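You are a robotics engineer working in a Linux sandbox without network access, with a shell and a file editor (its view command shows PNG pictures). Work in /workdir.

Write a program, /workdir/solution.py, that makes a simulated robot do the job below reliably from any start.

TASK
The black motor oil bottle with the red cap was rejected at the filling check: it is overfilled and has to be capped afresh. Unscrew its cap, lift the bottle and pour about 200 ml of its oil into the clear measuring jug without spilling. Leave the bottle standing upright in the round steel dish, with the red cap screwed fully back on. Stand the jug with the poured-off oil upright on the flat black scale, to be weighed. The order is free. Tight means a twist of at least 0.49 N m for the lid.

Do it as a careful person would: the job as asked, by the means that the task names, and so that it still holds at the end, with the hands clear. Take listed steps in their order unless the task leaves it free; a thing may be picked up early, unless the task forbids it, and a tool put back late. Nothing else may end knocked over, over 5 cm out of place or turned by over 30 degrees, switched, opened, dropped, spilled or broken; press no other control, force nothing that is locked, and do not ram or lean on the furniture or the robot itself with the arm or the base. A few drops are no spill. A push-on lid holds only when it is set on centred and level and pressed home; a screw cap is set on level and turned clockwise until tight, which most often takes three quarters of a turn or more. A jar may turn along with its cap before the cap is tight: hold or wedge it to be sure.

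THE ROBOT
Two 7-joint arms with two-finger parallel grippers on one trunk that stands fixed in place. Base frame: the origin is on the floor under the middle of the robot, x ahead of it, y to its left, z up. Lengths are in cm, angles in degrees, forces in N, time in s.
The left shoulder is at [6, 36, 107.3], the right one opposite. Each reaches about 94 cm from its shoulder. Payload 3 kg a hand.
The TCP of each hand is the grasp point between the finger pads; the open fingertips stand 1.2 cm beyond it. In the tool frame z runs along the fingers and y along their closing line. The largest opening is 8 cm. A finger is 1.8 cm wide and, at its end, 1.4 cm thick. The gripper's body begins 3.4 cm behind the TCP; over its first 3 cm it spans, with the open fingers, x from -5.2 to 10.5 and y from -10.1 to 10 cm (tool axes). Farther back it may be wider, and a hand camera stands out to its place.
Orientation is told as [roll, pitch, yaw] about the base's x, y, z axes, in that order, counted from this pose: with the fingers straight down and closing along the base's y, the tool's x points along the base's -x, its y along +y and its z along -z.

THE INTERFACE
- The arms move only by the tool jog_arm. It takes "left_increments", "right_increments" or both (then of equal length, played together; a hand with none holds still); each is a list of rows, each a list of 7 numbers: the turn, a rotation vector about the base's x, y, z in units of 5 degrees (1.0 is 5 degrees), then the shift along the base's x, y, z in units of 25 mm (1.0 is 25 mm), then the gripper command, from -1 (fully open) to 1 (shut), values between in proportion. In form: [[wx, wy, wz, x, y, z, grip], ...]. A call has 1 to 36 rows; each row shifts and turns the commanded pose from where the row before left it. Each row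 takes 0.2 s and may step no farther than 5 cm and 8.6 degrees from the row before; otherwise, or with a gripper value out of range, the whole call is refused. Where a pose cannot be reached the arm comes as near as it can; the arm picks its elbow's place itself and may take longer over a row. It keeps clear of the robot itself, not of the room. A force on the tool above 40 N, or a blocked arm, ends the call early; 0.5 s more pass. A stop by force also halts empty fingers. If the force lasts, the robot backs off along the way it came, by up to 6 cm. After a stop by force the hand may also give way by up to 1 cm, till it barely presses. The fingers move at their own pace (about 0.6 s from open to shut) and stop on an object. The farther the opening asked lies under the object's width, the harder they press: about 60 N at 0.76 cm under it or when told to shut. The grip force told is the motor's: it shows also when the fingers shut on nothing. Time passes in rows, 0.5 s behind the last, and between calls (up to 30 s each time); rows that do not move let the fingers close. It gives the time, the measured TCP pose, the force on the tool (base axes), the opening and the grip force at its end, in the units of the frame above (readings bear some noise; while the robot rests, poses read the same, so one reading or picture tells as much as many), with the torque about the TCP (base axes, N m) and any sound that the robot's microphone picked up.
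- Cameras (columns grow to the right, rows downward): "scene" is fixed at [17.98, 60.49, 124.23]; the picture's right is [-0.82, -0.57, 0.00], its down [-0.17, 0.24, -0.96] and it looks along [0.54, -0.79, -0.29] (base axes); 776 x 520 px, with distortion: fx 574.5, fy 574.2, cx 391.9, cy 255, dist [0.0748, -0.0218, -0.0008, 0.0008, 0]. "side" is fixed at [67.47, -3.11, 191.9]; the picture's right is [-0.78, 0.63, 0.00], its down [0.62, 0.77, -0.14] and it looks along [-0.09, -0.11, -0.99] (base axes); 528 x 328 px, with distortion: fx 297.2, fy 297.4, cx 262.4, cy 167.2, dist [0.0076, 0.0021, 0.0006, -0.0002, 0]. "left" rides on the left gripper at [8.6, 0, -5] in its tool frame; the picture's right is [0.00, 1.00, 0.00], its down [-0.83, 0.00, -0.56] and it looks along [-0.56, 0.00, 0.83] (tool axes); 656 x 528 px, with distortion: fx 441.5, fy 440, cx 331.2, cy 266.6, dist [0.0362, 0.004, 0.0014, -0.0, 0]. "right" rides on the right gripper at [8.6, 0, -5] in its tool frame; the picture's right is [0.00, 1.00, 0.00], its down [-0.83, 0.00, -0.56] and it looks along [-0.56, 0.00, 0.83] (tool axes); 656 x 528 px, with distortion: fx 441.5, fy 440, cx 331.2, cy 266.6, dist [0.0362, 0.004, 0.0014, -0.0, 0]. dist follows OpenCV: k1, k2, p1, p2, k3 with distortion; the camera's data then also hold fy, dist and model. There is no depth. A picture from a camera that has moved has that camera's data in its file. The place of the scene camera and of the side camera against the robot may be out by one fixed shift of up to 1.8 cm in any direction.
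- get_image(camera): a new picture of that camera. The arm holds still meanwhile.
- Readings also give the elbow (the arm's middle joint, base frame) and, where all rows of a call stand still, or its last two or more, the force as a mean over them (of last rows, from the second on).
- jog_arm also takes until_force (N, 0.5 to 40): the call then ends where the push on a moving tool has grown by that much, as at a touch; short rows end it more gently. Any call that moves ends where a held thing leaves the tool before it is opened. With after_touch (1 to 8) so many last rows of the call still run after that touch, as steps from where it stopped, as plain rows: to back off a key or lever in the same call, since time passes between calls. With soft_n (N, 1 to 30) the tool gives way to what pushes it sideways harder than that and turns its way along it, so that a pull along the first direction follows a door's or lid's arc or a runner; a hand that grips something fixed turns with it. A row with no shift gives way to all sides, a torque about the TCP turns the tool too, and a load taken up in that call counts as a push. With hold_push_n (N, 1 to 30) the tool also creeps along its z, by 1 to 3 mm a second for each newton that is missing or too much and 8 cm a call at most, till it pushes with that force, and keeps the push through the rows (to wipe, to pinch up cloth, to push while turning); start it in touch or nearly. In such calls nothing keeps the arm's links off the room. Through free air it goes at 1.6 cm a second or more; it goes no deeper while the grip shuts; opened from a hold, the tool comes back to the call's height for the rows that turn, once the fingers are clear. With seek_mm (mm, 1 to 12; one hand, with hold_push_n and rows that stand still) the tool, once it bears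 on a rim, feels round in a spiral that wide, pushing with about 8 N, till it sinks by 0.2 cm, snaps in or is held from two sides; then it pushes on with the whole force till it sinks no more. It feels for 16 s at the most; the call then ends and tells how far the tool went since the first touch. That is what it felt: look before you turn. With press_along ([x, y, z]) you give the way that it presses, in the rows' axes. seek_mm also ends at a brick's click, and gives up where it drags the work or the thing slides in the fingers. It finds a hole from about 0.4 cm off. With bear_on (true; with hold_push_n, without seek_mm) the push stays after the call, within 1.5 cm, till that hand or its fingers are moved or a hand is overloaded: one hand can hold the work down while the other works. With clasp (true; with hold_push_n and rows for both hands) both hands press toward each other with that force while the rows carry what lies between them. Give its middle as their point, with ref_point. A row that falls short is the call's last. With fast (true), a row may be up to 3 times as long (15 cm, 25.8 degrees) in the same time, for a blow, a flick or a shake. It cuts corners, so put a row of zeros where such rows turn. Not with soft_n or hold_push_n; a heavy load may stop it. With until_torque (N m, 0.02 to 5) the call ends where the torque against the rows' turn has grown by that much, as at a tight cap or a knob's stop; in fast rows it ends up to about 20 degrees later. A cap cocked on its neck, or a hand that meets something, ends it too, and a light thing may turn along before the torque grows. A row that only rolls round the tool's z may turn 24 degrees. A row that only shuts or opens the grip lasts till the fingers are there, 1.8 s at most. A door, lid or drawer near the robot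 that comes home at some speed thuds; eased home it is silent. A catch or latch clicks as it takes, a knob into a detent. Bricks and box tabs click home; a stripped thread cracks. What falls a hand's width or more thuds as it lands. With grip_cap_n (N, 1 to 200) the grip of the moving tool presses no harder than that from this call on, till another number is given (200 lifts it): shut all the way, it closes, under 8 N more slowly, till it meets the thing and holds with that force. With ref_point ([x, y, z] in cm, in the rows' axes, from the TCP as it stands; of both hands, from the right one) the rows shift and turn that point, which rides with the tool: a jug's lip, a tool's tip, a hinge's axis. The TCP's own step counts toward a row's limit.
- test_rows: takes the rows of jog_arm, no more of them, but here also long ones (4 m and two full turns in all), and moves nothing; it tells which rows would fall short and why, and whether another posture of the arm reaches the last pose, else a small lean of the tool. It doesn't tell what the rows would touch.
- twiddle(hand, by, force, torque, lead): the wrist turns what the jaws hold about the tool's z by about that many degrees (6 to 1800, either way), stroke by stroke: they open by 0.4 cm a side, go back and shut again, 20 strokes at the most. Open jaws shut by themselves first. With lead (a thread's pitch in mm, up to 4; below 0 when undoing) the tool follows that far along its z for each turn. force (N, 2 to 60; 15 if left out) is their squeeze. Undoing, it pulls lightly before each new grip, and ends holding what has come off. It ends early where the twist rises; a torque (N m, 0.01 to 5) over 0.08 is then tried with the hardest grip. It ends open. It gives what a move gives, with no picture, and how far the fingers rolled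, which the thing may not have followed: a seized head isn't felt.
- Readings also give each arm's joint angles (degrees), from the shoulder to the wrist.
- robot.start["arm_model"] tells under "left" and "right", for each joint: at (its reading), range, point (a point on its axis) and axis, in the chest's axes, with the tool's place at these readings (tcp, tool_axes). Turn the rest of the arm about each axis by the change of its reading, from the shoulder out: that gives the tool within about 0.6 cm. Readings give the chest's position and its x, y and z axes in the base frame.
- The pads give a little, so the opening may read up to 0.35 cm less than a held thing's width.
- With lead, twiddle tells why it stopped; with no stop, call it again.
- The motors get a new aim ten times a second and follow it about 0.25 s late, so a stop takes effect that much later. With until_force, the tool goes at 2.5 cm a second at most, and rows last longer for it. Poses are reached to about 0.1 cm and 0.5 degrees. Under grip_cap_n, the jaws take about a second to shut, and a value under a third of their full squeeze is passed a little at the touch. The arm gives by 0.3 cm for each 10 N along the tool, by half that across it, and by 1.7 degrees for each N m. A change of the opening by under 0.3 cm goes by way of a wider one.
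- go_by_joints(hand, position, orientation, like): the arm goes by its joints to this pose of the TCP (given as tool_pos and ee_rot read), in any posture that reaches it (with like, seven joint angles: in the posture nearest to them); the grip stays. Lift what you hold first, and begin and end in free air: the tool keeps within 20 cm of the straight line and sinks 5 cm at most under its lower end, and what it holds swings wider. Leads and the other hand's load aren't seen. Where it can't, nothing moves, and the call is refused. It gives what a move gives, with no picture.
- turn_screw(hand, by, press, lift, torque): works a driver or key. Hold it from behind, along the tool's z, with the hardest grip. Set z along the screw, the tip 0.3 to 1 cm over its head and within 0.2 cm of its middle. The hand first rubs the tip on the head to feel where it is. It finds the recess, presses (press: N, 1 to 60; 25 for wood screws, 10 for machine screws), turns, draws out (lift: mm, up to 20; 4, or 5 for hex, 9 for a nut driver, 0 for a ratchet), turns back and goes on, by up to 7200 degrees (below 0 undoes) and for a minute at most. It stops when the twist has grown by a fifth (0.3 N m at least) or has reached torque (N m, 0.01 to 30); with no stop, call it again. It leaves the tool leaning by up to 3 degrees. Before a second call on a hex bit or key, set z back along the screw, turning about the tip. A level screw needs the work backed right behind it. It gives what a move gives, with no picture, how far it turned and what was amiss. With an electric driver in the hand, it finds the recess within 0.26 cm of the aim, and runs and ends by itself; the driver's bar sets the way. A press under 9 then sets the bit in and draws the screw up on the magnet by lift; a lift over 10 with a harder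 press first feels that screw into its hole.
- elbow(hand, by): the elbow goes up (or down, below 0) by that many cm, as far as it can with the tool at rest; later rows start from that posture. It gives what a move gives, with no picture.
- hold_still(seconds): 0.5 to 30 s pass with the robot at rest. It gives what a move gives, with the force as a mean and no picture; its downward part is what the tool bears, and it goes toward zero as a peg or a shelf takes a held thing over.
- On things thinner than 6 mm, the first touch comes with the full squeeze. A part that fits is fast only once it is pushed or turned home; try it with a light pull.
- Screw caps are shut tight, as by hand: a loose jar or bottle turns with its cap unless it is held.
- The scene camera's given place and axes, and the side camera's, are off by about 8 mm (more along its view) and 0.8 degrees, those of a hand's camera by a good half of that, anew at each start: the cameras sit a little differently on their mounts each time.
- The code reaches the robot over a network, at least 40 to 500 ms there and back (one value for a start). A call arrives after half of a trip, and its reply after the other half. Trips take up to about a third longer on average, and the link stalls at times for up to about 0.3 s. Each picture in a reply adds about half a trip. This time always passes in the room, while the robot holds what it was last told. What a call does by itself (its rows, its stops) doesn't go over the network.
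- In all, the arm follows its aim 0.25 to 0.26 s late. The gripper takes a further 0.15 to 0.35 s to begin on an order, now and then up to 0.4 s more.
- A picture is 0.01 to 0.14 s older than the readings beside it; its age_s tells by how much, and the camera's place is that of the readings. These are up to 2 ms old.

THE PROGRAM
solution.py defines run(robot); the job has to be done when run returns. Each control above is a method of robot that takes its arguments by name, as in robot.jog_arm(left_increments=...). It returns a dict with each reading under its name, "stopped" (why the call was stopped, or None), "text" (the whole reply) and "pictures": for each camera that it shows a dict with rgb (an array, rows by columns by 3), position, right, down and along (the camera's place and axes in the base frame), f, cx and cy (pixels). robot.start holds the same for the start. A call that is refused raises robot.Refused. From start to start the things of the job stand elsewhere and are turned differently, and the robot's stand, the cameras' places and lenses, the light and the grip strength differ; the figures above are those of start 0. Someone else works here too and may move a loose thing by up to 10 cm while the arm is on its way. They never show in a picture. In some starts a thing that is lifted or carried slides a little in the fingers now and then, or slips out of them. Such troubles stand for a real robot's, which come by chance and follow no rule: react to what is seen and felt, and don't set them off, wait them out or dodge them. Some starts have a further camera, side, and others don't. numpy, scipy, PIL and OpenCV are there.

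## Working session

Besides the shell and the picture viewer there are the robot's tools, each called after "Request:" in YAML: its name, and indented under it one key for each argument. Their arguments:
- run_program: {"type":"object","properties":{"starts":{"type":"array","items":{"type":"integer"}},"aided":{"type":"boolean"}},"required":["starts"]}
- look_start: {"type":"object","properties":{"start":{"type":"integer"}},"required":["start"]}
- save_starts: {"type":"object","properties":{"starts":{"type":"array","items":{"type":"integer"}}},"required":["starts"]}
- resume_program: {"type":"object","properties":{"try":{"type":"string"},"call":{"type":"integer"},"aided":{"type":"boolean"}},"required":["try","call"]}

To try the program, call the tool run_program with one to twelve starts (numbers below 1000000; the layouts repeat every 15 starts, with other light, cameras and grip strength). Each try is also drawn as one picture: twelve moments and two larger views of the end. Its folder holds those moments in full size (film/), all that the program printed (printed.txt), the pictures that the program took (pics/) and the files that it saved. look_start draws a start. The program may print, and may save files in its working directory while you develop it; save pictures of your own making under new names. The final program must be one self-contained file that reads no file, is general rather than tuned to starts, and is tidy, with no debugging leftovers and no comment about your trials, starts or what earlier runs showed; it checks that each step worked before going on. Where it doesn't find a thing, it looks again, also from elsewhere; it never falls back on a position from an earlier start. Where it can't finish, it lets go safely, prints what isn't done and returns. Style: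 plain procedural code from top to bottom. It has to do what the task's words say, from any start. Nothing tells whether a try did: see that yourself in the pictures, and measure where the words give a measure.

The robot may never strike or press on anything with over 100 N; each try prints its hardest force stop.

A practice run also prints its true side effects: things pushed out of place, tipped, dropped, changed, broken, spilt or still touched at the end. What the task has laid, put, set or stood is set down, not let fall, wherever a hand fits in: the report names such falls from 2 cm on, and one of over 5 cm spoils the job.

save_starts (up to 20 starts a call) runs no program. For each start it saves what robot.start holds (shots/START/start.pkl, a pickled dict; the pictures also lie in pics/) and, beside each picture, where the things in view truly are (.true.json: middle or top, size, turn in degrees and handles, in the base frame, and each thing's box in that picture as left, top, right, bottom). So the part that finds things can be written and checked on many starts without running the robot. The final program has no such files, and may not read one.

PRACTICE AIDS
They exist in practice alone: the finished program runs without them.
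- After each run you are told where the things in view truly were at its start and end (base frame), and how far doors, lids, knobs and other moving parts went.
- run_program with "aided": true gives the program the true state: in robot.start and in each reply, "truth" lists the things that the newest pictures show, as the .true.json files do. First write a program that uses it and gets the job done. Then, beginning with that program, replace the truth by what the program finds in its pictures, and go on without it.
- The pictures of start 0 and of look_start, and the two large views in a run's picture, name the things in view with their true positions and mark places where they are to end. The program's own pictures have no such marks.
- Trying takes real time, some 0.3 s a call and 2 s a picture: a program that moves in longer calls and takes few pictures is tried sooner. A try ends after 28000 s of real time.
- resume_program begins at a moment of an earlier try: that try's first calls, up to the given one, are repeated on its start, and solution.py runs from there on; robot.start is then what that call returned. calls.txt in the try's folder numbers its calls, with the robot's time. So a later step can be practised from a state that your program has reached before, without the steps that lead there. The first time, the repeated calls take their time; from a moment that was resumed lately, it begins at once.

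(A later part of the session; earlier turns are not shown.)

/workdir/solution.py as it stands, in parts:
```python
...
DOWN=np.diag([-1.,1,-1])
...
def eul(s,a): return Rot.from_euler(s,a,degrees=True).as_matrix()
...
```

View /workdir/v/a.png

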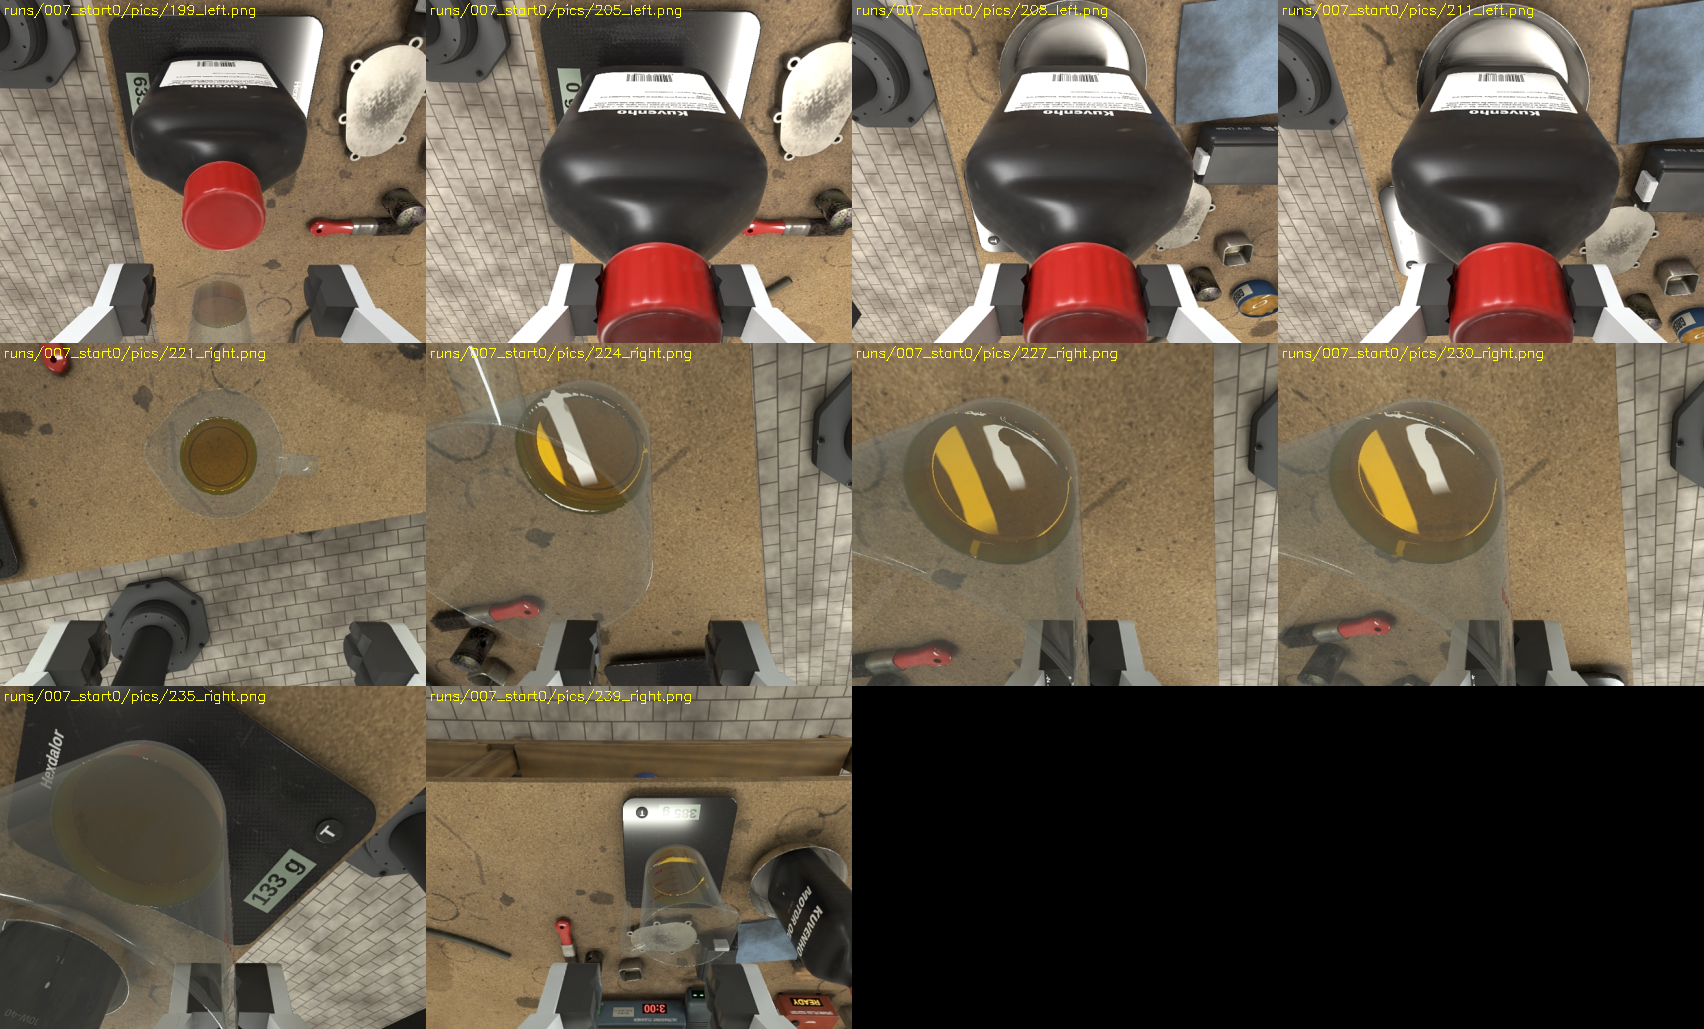

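```bash
cd /workdir
cat > p1.py <<'E'
"""Pour 200 ml of oil from the bottle into the jug, recap the bottle and put both away."""
import cv2
import numpy as np
from scipy.optimize import least_squares, minimize
from scipy.spatial.transform import Rotation

# Lengths are in cm, angles in degrees, forces in N. A place is [x, y, z of the foot, yaw].
CAP_RADIUS, CAP_HEIGHT, CAP_FOOT = 2.0, 2.2, 20.4
BOTTLE_LENGTH, BOTTLE_WIDTH, BOTTLE_HEIGHT, MOUTH_RADIUS = 11.7, 5.8, 22.3, 1.7
JUG_RADIUS, JUG_HEIGHT, JUG_TAPER = 5.95, 14.5, 4.9
DISH_RADIUS, DISH_HEIGHT, DISH_FLOOR = 7.4, 4.2, 1.4
SCALE_LENGTH, SCALE_WIDTH, SCALE_HEIGHT, PAN_OFFSET = 22.0, 17.0, 1.8, 1.8
UP = np.array([0.0, 0.0, 1.0])


# ---------------------------------------------------------------- shapes

def turn(axes, angles):
    return Rotation.from_euler(axes, angles, degrees=True).as_matrix()


def heading(yaw):
    return np.array([np.cos(np.radians(yaw)), np.sin(np.radians(yaw)), 0.0])


def bearing(vector):
    return np.degrees(np.arctan2(vector[1], vector[0]))


def wrap(angle, period=360.0):
    return (angle + period / 2) % period - period / 2


def ring(radius, z, length=0.0, width=0.0, x=0.0):
    """Points round a level circle, or round a rectangle with corners of that radius."""
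    a = np.radians(np.arange(-175, 180, 10))
    return np.c_[x + radius * np.cos(a) + np.sign(np.cos(a)) * max(length / 2 - radius, 0),
                 radius * np.sin(a) + np.sign(np.sin(a)) * max(width / 2 - radius, 0), z + 0 * a]


SPOUT = 1.2 * np.exp(-((180 - abs(np.arange(-175, 180, 10))) / 25) ** 2)
JUG_RIM = ring(1.0, JUG_HEIGHT) * np.c_[JUG_RADIUS + SPOUT, JUG_RADIUS + SPOUT, 1 + 0 * SPOUT]

# Each thing: its convex parts with their weights, the picture layer that shows it, and the
# step in that layer which counts as a clear edge.
CAP = dict(parts=[(np.r_[ring(CAP_RADIUS, 0), ring(CAP_RADIUS - 0.05, CAP_HEIGHT - 0.1)], 1)],
           layer="red", edge=0.15)
MOUTH = dict(parts=[(ring(MOUTH_RADIUS, 0), 1)], layer="dark", edge=0.6)
BOTTLE = dict(parts=[(np.r_[ring(1.6, 0.5, BOTTLE_LENGTH, BOTTLE_WIDTH),
                            ring(1.9, 15.3, BOTTLE_LENGTH, BOTTLE_WIDTH), ring(1.9, 20.0)], 1)],
              layer="grey", edge=0.15)
JUG = dict(parts=[(np.r_[ring(4.65, 0.4), JUG_RIM], 0.8),
                  (np.r_[ring(0.3, 12.5, 4.0, 2.2, 7.8), ring(0.3, 12.0, 1.0, 2.2, 9.5)], 0.1),
                  (np.r_[ring(0.3, 12.0, 1.0, 2.2, 9.5), ring(0.3, 4.0, 1.0, 2.0, 8.8)], 0.1)],
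           layer="grey", edge=0.04)
DISH = dict(parts=[(np.r_[ring(6.2, 0.2), ring(DISH_RADIUS, DISH_HEIGHT)], 1)], layer="grey", edge=0.1)
SCALE = dict(parts=[(np.r_[ring(1.5, 0.6, SCALE_LENGTH, SCALE_WIDTH),
                           ring(1.5, SCALE_HEIGHT, SCALE_LENGTH, SCALE_WIDTH)], 1)], layer="grey", edge=0.15)


# ---------------------------------------------------------------- cameras

def camera_axes(view):
    return np.array([view["right"], view["down"], view["along"]], float)


def project(view, points):
    local = (points - view["position"]) @ camera_axes(view).T
    x, y = (local[:, :2] / np.maximum(local[:, 2:], 1.0)).T
    k1, k2, p1, p2, k3 = view["dist"]
    r = np.minimum(x * x + y * y, 1.5)
    k = 1 + r * (k1 + r * (k2 + r * k3))
    return np.c_[view["f"] * (x * k + 2 * p1 * x * y + p2 * (r + 2 * x * x)) + view["cx"],
                 view["fy"] * (y * k + p1 * (r + 2 * y * y) + 2 * p2 * x * y) + view["cy"]]


def rays(view, pixels):
    """Lines of sight through these pixels, in the camera's own axes."""
    matrix = np.array([[view["f"], 0, view["cx"]], [0, view["fy"], view["cy"]], [0, 0, 1]])
    flat = cv2.undistortPoints(np.reshape(pixels, (-1, 1, 2)).astype(float), matrix, np.array(view["dist"], float))
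    return np.c_[flat[:, 0], np.ones(len(flat))]


def on_level(view, sights, z):
    lines = sights @ camera_axes(view)
    return view["position"] + lines * (z - view["position"][2]) / np.minimum(lines[:, 2:], -1e-3)


def remount(view, mount):
    """The view with its camera turned and shifted on its mount."""
    axes = camera_axes(view)
    right, down, along = Rotation.from_rotvec(mount[:3], degrees=True).as_matrix() @ axes
    return dict(view, position=view["position"] + mount[3:6] @ axes, right=right, down=down, along=along)


def calibrate(views):
    """How the camera sits on its mount, and the bench's height, from the grain of the bench."""
    sift = cv2.SIFT_create(2500, contrastThreshold=0.012)
    spots = []
    for view in views:
        grey = cv2.cvtColor(view["rgb"], cv2.COLOR_RGB2GRAY)
        keys, looks = sift.detectAndCompute(grey, view["free"].astype(np.uint8))
        spots.append((rays(view, np.array([key.pt for key in keys]) - 0.25), looks))
    pairs = []
    for i in range(len(views)):
        for j in range(i):
            found = cv2.BFMatcher().knnMatch(spots[i][1], spots[j][1], k=2)
            found = [a for a, b in found if a.distance < 0.75 * b.distance]
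            pairs.append((i, j, spots[i][0][[m.queryIdx for m in found]], spots[j][0][[m.trainIdx for m in found]]))

    def gaps(x):
        moved = [remount(view, x) for view in views]
        return np.concatenate([on_level(moved[i], a, x[6]) - on_level(moved[j], b, x[6])
                               for i, j, a, b in pairs])[:, :2]

    x = max((np.r_[np.zeros(6), z] for z in np.arange(60, 100, 0.5)),
            key=lambda x: np.exp(-(gaps(x) ** 2).sum(1) / 4).sum())
    for limit in (3.0, 1.0, 0.4):
        close = np.linalg.norm(gaps(x), axis=1) < limit
        x = least_squares(lambda x: np.r_[gaps(x)[close].ravel(), 0.3 * x[:6]], x,
                          loss="soft_l1", f_scale=limit / 6).x
    return x[:6], x[6], int(close.sum())


def prepare(picture, mount):
    """A hand camera's picture with the layers in which the things stand out."""
    view = remount(picture, mount)
    r, g, b = cv2.split(cv2.GaussianBlur(picture["rgb"].astype(np.float32), (0, 0), 1.0))
    view["grey"] = (b - r) / (r + b + 12)
    view["red"] = (r - g - abs(g - b)) / (r + g + b + 30)
    view["dark"] = -np.log(r + g + b + 20)
    view["free"] = np.ones(r.shape, np.float32)
    view["free"][int(0.78 * len(r)):] = 0
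    return view


# ---------------------------------------------------------------- finding things

def outline_match(views, thing, place, gap):
    """How much of the thing's outline shows as an edge in each view if it stands at this place."""
    cos, sin, _ = heading(place[3])
    spin = np.array([[cos, sin, 0], [-sin, cos, 0], [0, 0, 1]])
    scores = np.zeros(len(views))
    for points, weight in thing["parts"]:
        points = points @ spin + place[:3]
        middle = points.mean(0)
        for k, view in enumerate(views):
            depth = (middle - view["position"]) @ view["along"]
            if depth < 0.55 * np.linalg.norm(middle - view["position"]):
                continue
            hull = cv2.convexHull(project(view, points).astype(np.float32))[:, 0]
            hull = np.append(hull, hull[:1], axis=0).astype(float).view(complex)[:, 0]
            walked = np.append(0, np.cumsum(abs(np.diff(hull))))
            line = np.interp(np.linspace(0, walked[-1], 161), walked, hull)
            outward = -1j * np.diff(line) / (abs(np.diff(line)) + 1e-9) * max(gap * view["f"] / depth, 1.5)
            spots = (line[1:] + line[:-1]) / 2 + np.outer([-1, 1], outward)
            u, v = spots.real.astype(np.float32), spots.imag.astype(np.float32)
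            inside, outside = cv2.remap(view[thing["layer"]], u, v, cv2.INTER_LINEAR)
            seen = cv2.remap(view["free"], u, v, cv2.INTER_NEAREST).min(0)
            scores[k] += weight * np.mean(seen * np.tanh((inside - outside) / thing["edge"]))
    return scores


def refine(views, thing, place, free, gaps=(0.6, 0.25, 0.1)):
    """The best place near this one, changing only the entries named in free."""
    place = np.array(place, float)
    basis = np.diag([1.0, 1.0, 1.0, 8.0])[list(free)]
    for gap in gaps:
        simplex = np.vstack([np.zeros(len(free)), gap * np.eye(len(free))])
        step = minimize(lambda d: -outline_match(views, thing, place + d @ basis, gap).sum(), simplex[0],
                        method="Nelder-Mead", options=dict(initial_simplex=simplex, xatol=0.01, fatol=1e-3)).x
        place += step @ basis
    return place


def search(views, thing, around, reach, step, yaws=None, free=(0, 1)):
    """The best place within reach (along x, along y) of a place, and its match in each view."""
    body = dict(thing, parts=thing["parts"][:1])
    grid = [np.array(around, float) + [x, y, 0, 0]
            for x in np.arange(-reach[0], reach[0] + 0.01, step) for y in np.arange(-reach[1], reach[1] + 0.01, step)]
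    scores = np.array([outline_match(views, body, place, step).sum() for place in grid])
    grid, found = np.array(grid), []
    for _ in range(4):
        place = grid[scores.argmax()]
        scores[np.linalg.norm(grid - place, axis=1) < 2.5 * step] = -np.inf
        place = refine(views, body, place, (0, 1), (step, step / 2))
        if yaws is not None:
            place = max((np.r_[place[:3], yaw] for yaw in yaws), key=lambda p: outline_match(views, thing, p, 0.6).sum())
        found.append(refine(views, thing, place, free))
    place = max(found, key=lambda p: outline_match(views, thing, p, 0.3).sum())
    return place, outline_match(views, thing, place, 0.3)
E
cat > t3.py <<'E'
from p1 import *
import pickle,time
from vis0 import grid
np.set_printoptions(precision=2,suppress=True,linewidth=170)
def overlay(v,thing,place,size=400):
    im=cv2.resize(v['rgb'][...,::-1],None,fx=2,fy=2,interpolation=cv2.INTER_CUBIC); U=[]
    for pts,w in thing['parts']:
        u=(project(v,pts@turn('z',place[3]).T+place[:3])+.5)*2-.5; U.append(u)
        cv2.polylines(im,[cv2.convexHull((u.clip(-3000,3000)*16).astype(np.int32))],True,(0,255,0),1,cv2.LINE_AA,4)
    u=np.concatenate(U).clip(0,1300); c=(u.min(0)+u.max(0))/2; s=int((u.max(0)-u.min(0)).max()*1.25)+10
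    return cv2.resize(cv2.getRectSubPix(im,(s,s),tuple(map(float,c))),(size,size),interpolation=cv2.INTER_AREA)
if __name__=='__main__':
    V=pickle.load(open('runs/002_start0/views.pkl','rb')); V6=pickle.load(open('runs/006_start0/views.pkl','rb')); V7=pickle.load(open('runs/007_start0/views.pkl','rb'))
    M={}
    for h in('right','left'):
        P=[prepare(v[2],np.zeros(6)) for v in V if v[1]==h and not v[0].startswith('side')]
        for S in (P[:4],P[2:5],P): 
            t=time.time(); m,z,n=calibrate(S); print(h,m,z,n,round(time.time()-t,1))
        M[h]=m
    D={v[0]+v[1][0]:prepare(v[2],M[v[1]]) for v in V+V7 if v[1] in M}
    ims=[]
    def go(name,thing,keys,*a,**k):
        vs=[D[q] for q in keys]; t=time.time(); p,s=search(vs,thing,*a,**k); print(name,p,s,round(time.time()-t,1))
        ims.extend(overlay(v,thing,p,300) for v in vs[-2:]); return p
    go('jug',JUG,['startr','jug1r','jug0r'],[72,-25,80,0],(21,39),1.5,np.arange(0,360,10),(0,1,3))
    go('jug',JUG,['jugoverr'],[72,-35,80,0],(12,12),1.5,np.arange(0,360,10),(0,1,3))
    go('dish',DISH,['startl','dish1l','dish2l'],[72,25,80,0],(21,39),1.5)
    go('dish',DISH,['overdishl'],[72,22,80,0],(12,12),1.5)
    go('scale',SCALE,['startr','startl','cap1l'],[72,0,80,0],(12,12),2,np.arange(-40,41,5),(0,1,3))
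    c=go('cap',CAP,['startl','cap1l','cap0l'],[72,0,102.2,0],(15,15),1.2,None,(0,1,2))
    for keys in (['startr','startl'],['cap1l','cap2l'],['cap0l','side0r']):
        vs=[D[k] for k in keys]; s=[outline_match(vs,BOTTLE,np.r_[c[:2],81.8,y],.3).sum() for y in range(-90,90,10)]; print(np.array(s)); p=refine(vs,BOTTLE,np.r_[c[:2],81.8,10*np.argmax(s)-90],(3,)); print(p)
        ims.extend(overlay(v,BOTTLE,p,300) for v in vs)
    N=[prepare(v[2],M['left']) for v in V6 if v[0]=='neck']
    for vs,fr in ((N[:1],(0,1)),(N[1:2],(0,1)),(N[2:3],(0,1)),(N[:2],(0,1,2)),(N[:3],(0,1,2))):
        p,s=search(vs,MOUTH,[70,2,104.1,0],(4,4),.6,None,fr); print('mouth',p,s,[t['centre'] for v in V6 if v[0]=='neck' for t in v[4] if 'bottle' in t['name']][0])
    ims.extend(overlay(v,MOUTH,p,300) for v in vs)
    grid(ims,6,'v/a.png')
E
python3 t3.py
```

```text
right [-0.33 -0.04  0.2  -0.44 -0.08  0.15] 80.14409993566937 1021 0.6
right [-0.36 -0.33  0.53 -0.63  0.18  0.73] 80.77757390543715 730 0.4
right [-0.15 -0.08  0.22 -0.48 -0.24  0.19] 80.18545086584852 3228 1.0
left [ 0.13 -0.28  0.69 -0.69 -0.15 -0.97] 80.02412109213017 1627 0.5
left [ 0.02 -0.2   0.6  -0.65 -0.64  0.22] 78.88313193756848 722 0.4
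left [-0.11 -0.15  0.21 -0.59  0.   -0.65] 80.05253151666182 6811 2.3
jug [ 70.97 -38.14  80.   258.46] [0.69 0.78 0.83] 1.2
jug [ 70.84 -39.61  80.   254.12] [0.88] 0.3
dish [73.56 19.46 80.    0.  ] [0.69 0.85 0.76] 0.7
dish [73.12 14.26 80.    0.  ] [0.16] 0.1
scale [70.27 -0.2  80.   -0.16] [0.26 0.54 0.48] 0.4
cap [ 72.1   -0.09 102.17   0.  ] [0.42 0.93 0.9 ] 0.5
[ 0.02  0.07  0.03  0.05  0.04  0.07  0.05  0.11  0.28  0.21  0.1   0.05  0.05  0.01 -0.03  0.04  0.04 -0.01]
[72.1  -0.09 81.8  -8.33]
[-0.01 -0.04 -0.08 -0.09 -0.06 -0.01  0.02  0.08  0.18  0.22  0.12 -0.02 -0.06 -0.05  0.03 -0.01 -0.01 -0.03]
[72.1  -0.09 81.8   2.83]
[ 0.03  0.04  0.04  0.03  0.08  0.07  0.01  0.02 -0.03 -0.23  0.07  0.06  0.07  0.03  0.09  0.09  0.05  0.05]
[72.1  -0.09 81.8  57.27]
mouth [ 69.12   2.2  104.1    0.  ] [0.87] [69.9, 2.0, 92.9]
mouth [ 69.7    1.28 104.1    0.  ] [0.98] [69.9, 2.0, 92.9]
mouth [ 69.6    2.84 104.1    0.  ] [0.74] [69.9, 2.0, 92.9]
mouth [ 69.92   2.01 103.01   0.  ] [0.98 0.99] [69.9, 2.0, 92.9]
mouth [ 69.91   2.   103.02   0.  ] [0.98 0.99 0.99] [69.9, 2.0, 92.9]
```

View /workdir/v/a.png

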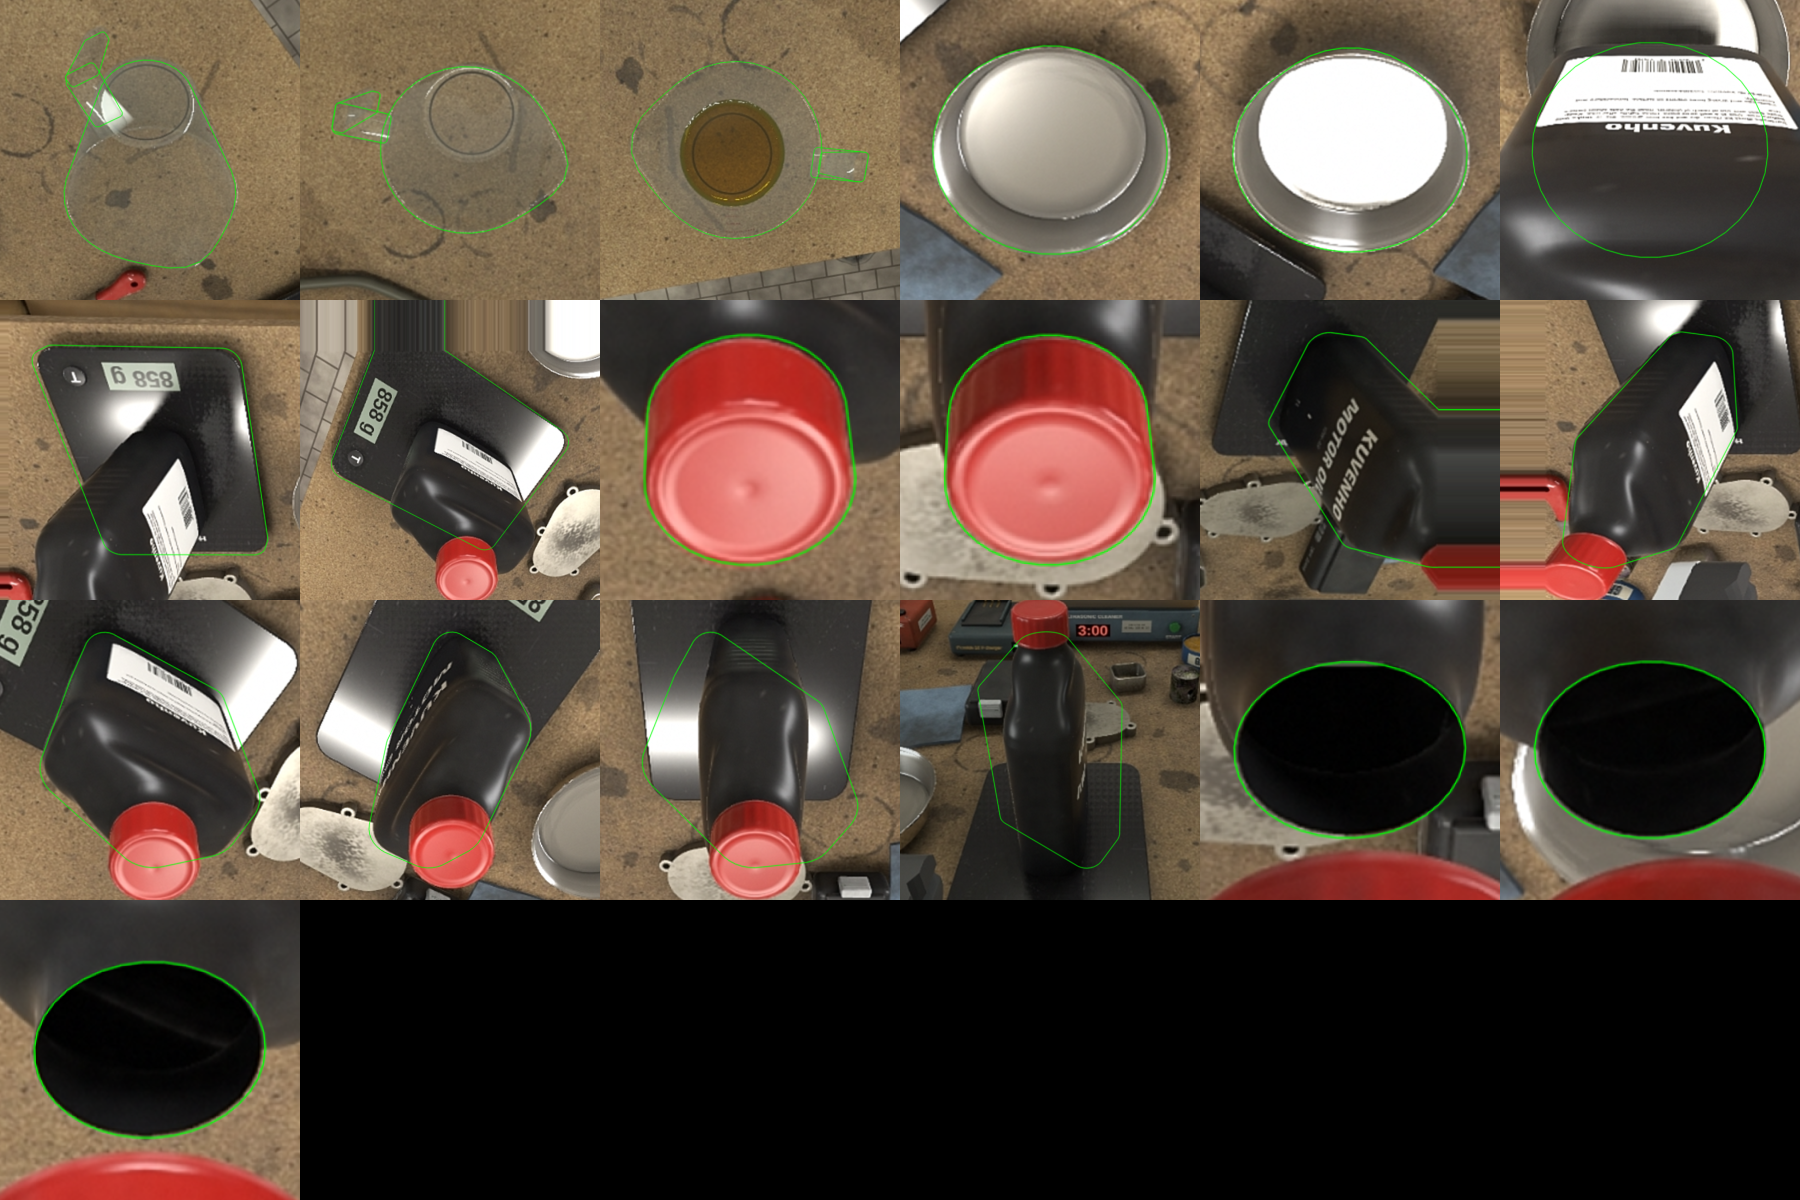

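```bash
cd /workdir && ls -la && cat p1.py
```

```text
total 116
drwxr-xr-x  7 agent agent 4096 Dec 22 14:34 .
drwxr-xr-x 22 root  root  4096 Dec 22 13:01 ..
-rw-r--r--  1 agent agent 2072 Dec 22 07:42 e1.py
-rw-r--r--  1 agent agent 2199 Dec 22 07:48 e2.py
-rw-r--r--  1 agent agent 2013 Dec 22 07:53 e3.py
-rw-r--r--  1 agent agent 1836 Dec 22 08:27 e4.py
-rw-r--r--  1 agent agent 2074 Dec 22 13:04 e5.py
-rw-r--r--  1 agent agent 4612 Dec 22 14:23 e6.py
-rw-r--r--  1 agent agent 1935 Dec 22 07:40 kin.py
-rw-r--r--  1 agent agent 1625 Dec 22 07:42 lib0.py
-rw-r--r--  1 agent agent  697 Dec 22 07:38 mont.py
-rw-r--r--  1 agent agent 9337 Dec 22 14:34 p1.py
drwxr-xr-x  2 agent agent 4096 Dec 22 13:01 pics
drwxr-xr-x  8 agent agent 4096 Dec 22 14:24 runs
drwxr-xr-x 22 agent agent 4096 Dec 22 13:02 shots
-rw-r--r--  1 agent agent 6237 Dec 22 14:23 solution.py
drwxr-xr-x  3 agent agent 4096 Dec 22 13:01 start0
-rw-r--r--  1 agent agent  623 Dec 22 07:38 summ.py
-rw-r--r--  1 agent agent  748 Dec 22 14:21 t1.py
-rw-r--r--  1 agent agent  669 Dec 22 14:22 t2.py
-rw-r--r--  1 agent agent 2698 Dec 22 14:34 t3.py
drwxr-xr-x  2 agent agent 4096 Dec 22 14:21 v
-rw-r--r--  1 agent agent 4330 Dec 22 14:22 vis0.py
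"""Pour 200 ml of oil from the bottle into the jug, recap the bottle and put both away."""
import cv2
import numpy as np
from scipy.optimize import least_squares, minimize
from scipy.spatial.transform import Rotation

# Lengths are in cm, angles in degrees, forces in N. A place is [x, y, z of the foot, yaw].
CAP_RADIUS, CAP_HEIGHT, CAP_FOOT = 2.0, 2.2, 20.4
BOTTLE_LENGTH, BOTTLE_WIDTH, BOTTLE_HEIGHT, MOUTH_RADIUS = 11.7, 5.8, 22.3, 1.7
JUG_RADIUS, JUG_HEIGHT, JUG_TAPER = 5.95, 14.5, 4.9
DISH_RADIUS, DISH_HEIGHT, DISH_FLOOR = 7.4, 4.2, 1.4
SCALE_LENGTH, SCALE_WIDTH, SCALE_HEIGHT, PAN_OFFSET = 22.0, 17.0, 1.8, 1.8
UP = np.array([0.0, 0.0, 1.0])


# ---------------------------------------------------------------- shapes

def turn(axes, angles):
    return Rotation.from_euler(axes, angles, degrees=True).as_matrix()


def heading(yaw):
    return np.array([np.cos(np.radians(yaw)), np.sin(np.radians(yaw)), 0.0])


def bearing(vector):
    return np.degrees(np.arctan2(vector[1], vector[0]))


def wrap(angle, period=360.0):
    return (angle + period / 2) % period - period / 2


def ring(radius, z, length=0.0, width=0.0, x=0.0):
    """Points round a level circle, or round a rectangle with corners of that radius."""
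    a = np.radians(np.arange(-175, 180, 10))
    return np.c_[x + radius * np.cos(a) + np.sign(np.cos(a)) * max(length / 2 - radius, 0),
                 radius * np.sin(a) + np.sign(np.sin(a)) * max(width / 2 - radius, 0), z + 0 * a]


SPOUT = 1.2 * np.exp(-((180 - abs(np.arange(-175, 180, 10))) / 25) ** 2)
JUG_RIM = ring(1.0, JUG_HEIGHT) * np.c_[JUG_RADIUS + SPOUT, JUG_RADIUS + SPOUT, 1 + 0 * SPOUT]

# Each thing: its convex parts with their weights, the picture layer that shows it, and the
# step in that layer which counts as a clear edge.
CAP = dict(parts=[(np.r_[ring(CAP_RADIUS, 0), ring(CAP_RADIUS - 0.05, CAP_HEIGHT - 0.1)], 1)],
           layer="red", edge=0.15)
MOUTH = dict(parts=[(ring(MOUTH_RADIUS, 0), 1)], layer="dark", edge=0.6)
BOTTLE = dict(parts=[(np.r_[ring(1.6, 0.5, BOTTLE_LENGTH, BOTTLE_WIDTH),
                            ring(1.9, 15.3, BOTTLE_LENGTH, BOTTLE_WIDTH), ring(1.9, 20.0)], 1)],
              layer="grey", edge=0.15)
JUG = dict(parts=[(np.r_[ring(4.65, 0.4), JUG_RIM], 0.8),
                  (np.r_[ring(0.3, 12.5, 4.0, 2.2, 7.8), ring(0.3, 12.0, 1.0, 2.2, 9.5)], 0.1),
                  (np.r_[ring(0.3, 12.0, 1.0, 2.2, 9.5), ring(0.3, 4.0, 1.0, 2.0, 8.8)], 0.1)],
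           layer="grey", edge=0.04)
DISH = dict(parts=[(np.r_[ring(6.2, 0.2), ring(DISH_RADIUS, DISH_HEIGHT)], 1)], layer="grey", edge=0.1)
SCALE = dict(parts=[(np.r_[ring(1.5, 0.6, SCALE_LENGTH, SCALE_WIDTH),
                           ring(1.5, SCALE_HEIGHT, SCALE_LENGTH, SCALE_WIDTH)], 1)], layer="grey", edge=0.15)


# ---------------------------------------------------------------- cameras

def camera_axes(view):
    return np.array([view["right"], view["down"], view["along"]], float)


def project(view, points):
    local = (points - view["position"]) @ camera_axes(view).T
    x, y = (local[:, :2] / np.maximum(local[:, 2:], 1.0)).T
    k1, k2, p1, p2, k3 = view["dist"]
    r = np.minimum(x * x + y * y, 1.5)
    return np.c_[view["f"] * (x * k + 2 * p1 * x * y + p2 * (r + 2 * x * x)) + view["cx"],
                 view["fy"] * (y * k + p1 * (r + 2 * y * y) + 2 * p2 * x * y) + view["cy"]]


def rays(view, pixels):
    """Lines of sight through these pixels, in the camera's own axes."""
    matrix = np.array([[view["f"], 0, view["cx"]], [0, view["fy"], view["cy"]], [0, 0, 1]])
    flat = cv2.undistortPoints(np.reshape(pixels, (-1, 1, 2)).astype(float), matrix, np.array(view["dist"], float))
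    return np.c_[flat[:, 0], np.ones(len(flat))]


def on_level(view, sights, z):
    lines = sights @ camera_axes(view)
    return view["position"] + lines * (z - view["position"][2]) / np.minimum(lines[:, 2:], -1e-3)


def remount(view, mount):
    """The view with its camera turned and shifted on its mount."""
    axes = camera_axes(view)
    right, down, along = Rotation.from_rotvec(mount[:3], degrees=True).as_matrix() @ axes
    return dict(view, position=view["position"] + mount[3:6] @ axes, right=right, down=down, along=along)


def calibrate(views):
    """How the camera sits on its mount, and the bench's height, from the grain of the bench."""
    sift = cv2.SIFT_create(2500, contrastThreshold=0.012)
    spots = []
    for view in views:
        grey = cv2.cvtColor(view["rgb"], cv2.COLOR_RGB2GRAY)
        keys, looks = sift.detectAndCompute(grey, view["free"].astype(np.uint8))
        spots.append((rays(view, np.array([key.pt for key in keys]) - 0.25), looks))
    pairs = []
    for i in range(len(views)):
        for j in range(i):
            found = cv2.BFMatcher().knnMatch(spots[i][1], spots[j][1], k=2)
            found = [a for a, b in found if a.distance < 0.75 * b.distance]
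            pairs.append((i, j, spots[i][0][[m.queryIdx for m in found]], spots[j][0][[m.trainIdx for m in found]]))

    def gaps(x):
        moved = [remount(view, x) for view in views]
        return np.concatenate([on_level(moved[i], a, x[6]) - on_level(moved[j], b, x[6])
                               for i, j, a, b in pairs])[:, :2]

    x = max((np.r_[np.zeros(6), z] for z in np.arange(60, 100, 0.5)),
            key=lambda x: np.exp(-(gaps(x) ** 2).sum(1) / 4).sum())
    for limit in (3.0, 1.0, 0.4):
        close = np.linalg.norm(gaps(x), axis=1) < limit
        x = least_squares(lambda x: np.r_[gaps(x)[close].ravel(), 0.3 * x[:6]], x,
                          loss="soft_l1", f_scale=limit / 6).x
    return x[:6], x[6], int(close.sum())


def prepare(picture, mount):
    """A hand camera's picture with the layers in which the things stand out."""
    view = remount(picture, mount)
    r, g, b = cv2.split(cv2.GaussianBlur(picture["rgb"].astype(np.float32), (0, 0), 1.0))
    view["grey"] = (b - r) / (r + b + 12)
    view["red"] = (r - g - abs(g - b)) / (r + g + b + 30)
    view["dark"] = -np.log(r + g + b + 20)
    view["free"] = np.ones(r.shape, np.float32)
    view["free"][int(0.78 * len(r)):] = 0
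    return view


# ---------------------------------------------------------------- finding things

def outline_match(views, thing, place, gap):
    """How much of the thing's outline shows as an edge in each view if it stands at this place."""
    cos, sin, _ = heading(place[3])
    spin = np.array([[cos, sin, 0], [-sin, cos, 0], [0, 0, 1]])
    scores = np.zeros(len(views))
    for points, weight in thing["parts"]:
        points = points @ spin + place[:3]
        middle = points.mean(0)
        for k, view in enumerate(views):
            depth = (middle - view["position"]) @ view["along"]
            if depth < 0.55 * np.linalg.norm(middle - view["position"]):
                continue
            hull = cv2.convexHull(project(view, points).astype(np.float32))[:, 0]
            hull = np.append(hull, hull[:1], axis=0).astype(float).view(complex)[:, 0]
            walked = np.append(0, np.cumsum(abs(np.diff(hull))))
            line = np.interp(np.linspace(0, walked[-1], 161), walked, hull)
            outward = -1j * np.diff(line) / (abs(np.diff(line)) + 1e-9) * max(gap * view["f"] / depth, 1.5)
            spots = (line[1:] + line[:-1]) / 2 + np.outer([-1, 1], outward)
            u, v = spots.real.astype(np.float32), spots.imag.astype(np.float32)
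            inside, outside = cv2.remap(view[thing["layer"]], u, v, cv2.INTER_LINEAR)
            seen = cv2.remap(view["free"], u, v, cv2.INTER_NEAREST).min(0)
            scores[k] += weight * np.mean(seen * np.tanh((inside - outside) / thing["edge"]))
    return scores


def refine(views, thing, place, free, gaps=(0.6, 0.25, 0.1)):
    """The best place near this one, changing only the entries named in free."""
    place = np.array(place, float)
    basis = np.diag([1.0, 1.0, 1.0, 8.0])[list(free)]
    for gap in gaps:
        simplex = np.vstack([np.zeros(len(free)), gap * np.eye(len(free))])
        step = minimize(lambda d: -outline_match(views, thing, place + d @ basis, gap).sum(), simplex[0],
                        method="Nelder-Mead", options=dict(initial_simplex=simplex, xatol=0.01, fatol=1e-3)).x
        place += step @ basis
    return place


def search(views, thing, around, reach, step, yaws=None, free=(0, 1)):
    """The best place within reach (along x, along y) of a place, and its match in each view."""
    body = dict(thing, parts=thing["parts"][:1])
    grid = [np.array(around, float) + [x, y, 0, 0]
            for x in np.arange(-reach[0], reach[0] + 0.01, step) for y in np.arange(-reach[1], reach[1] + 0.01, step)]
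    scores = np.array([outline_match(views, body, place, step).sum() for place in grid])
    grid, found = np.array(grid), []
    for _ in range(4):
        place = grid[scores.argmax()]
        scores[np.linalg.norm(grid - place, axis=1) < 2.5 * step] = -np.inf
        place = refine(views, body, place, (0, 1), (step, step / 2))
        if yaws is not None:
            place = max((np.r_[place[:3], yaw] for yaw in yaws), key=lambda p: outline_match(views, thing, p, 0.6).sum())
        found.append(refine(views, thing, place, free))
    place = max(found, key=lambda p: outline_match(views, thing, p, 0.3).sum())
    return place, outline_match(views, thing, place, 0.3)
```

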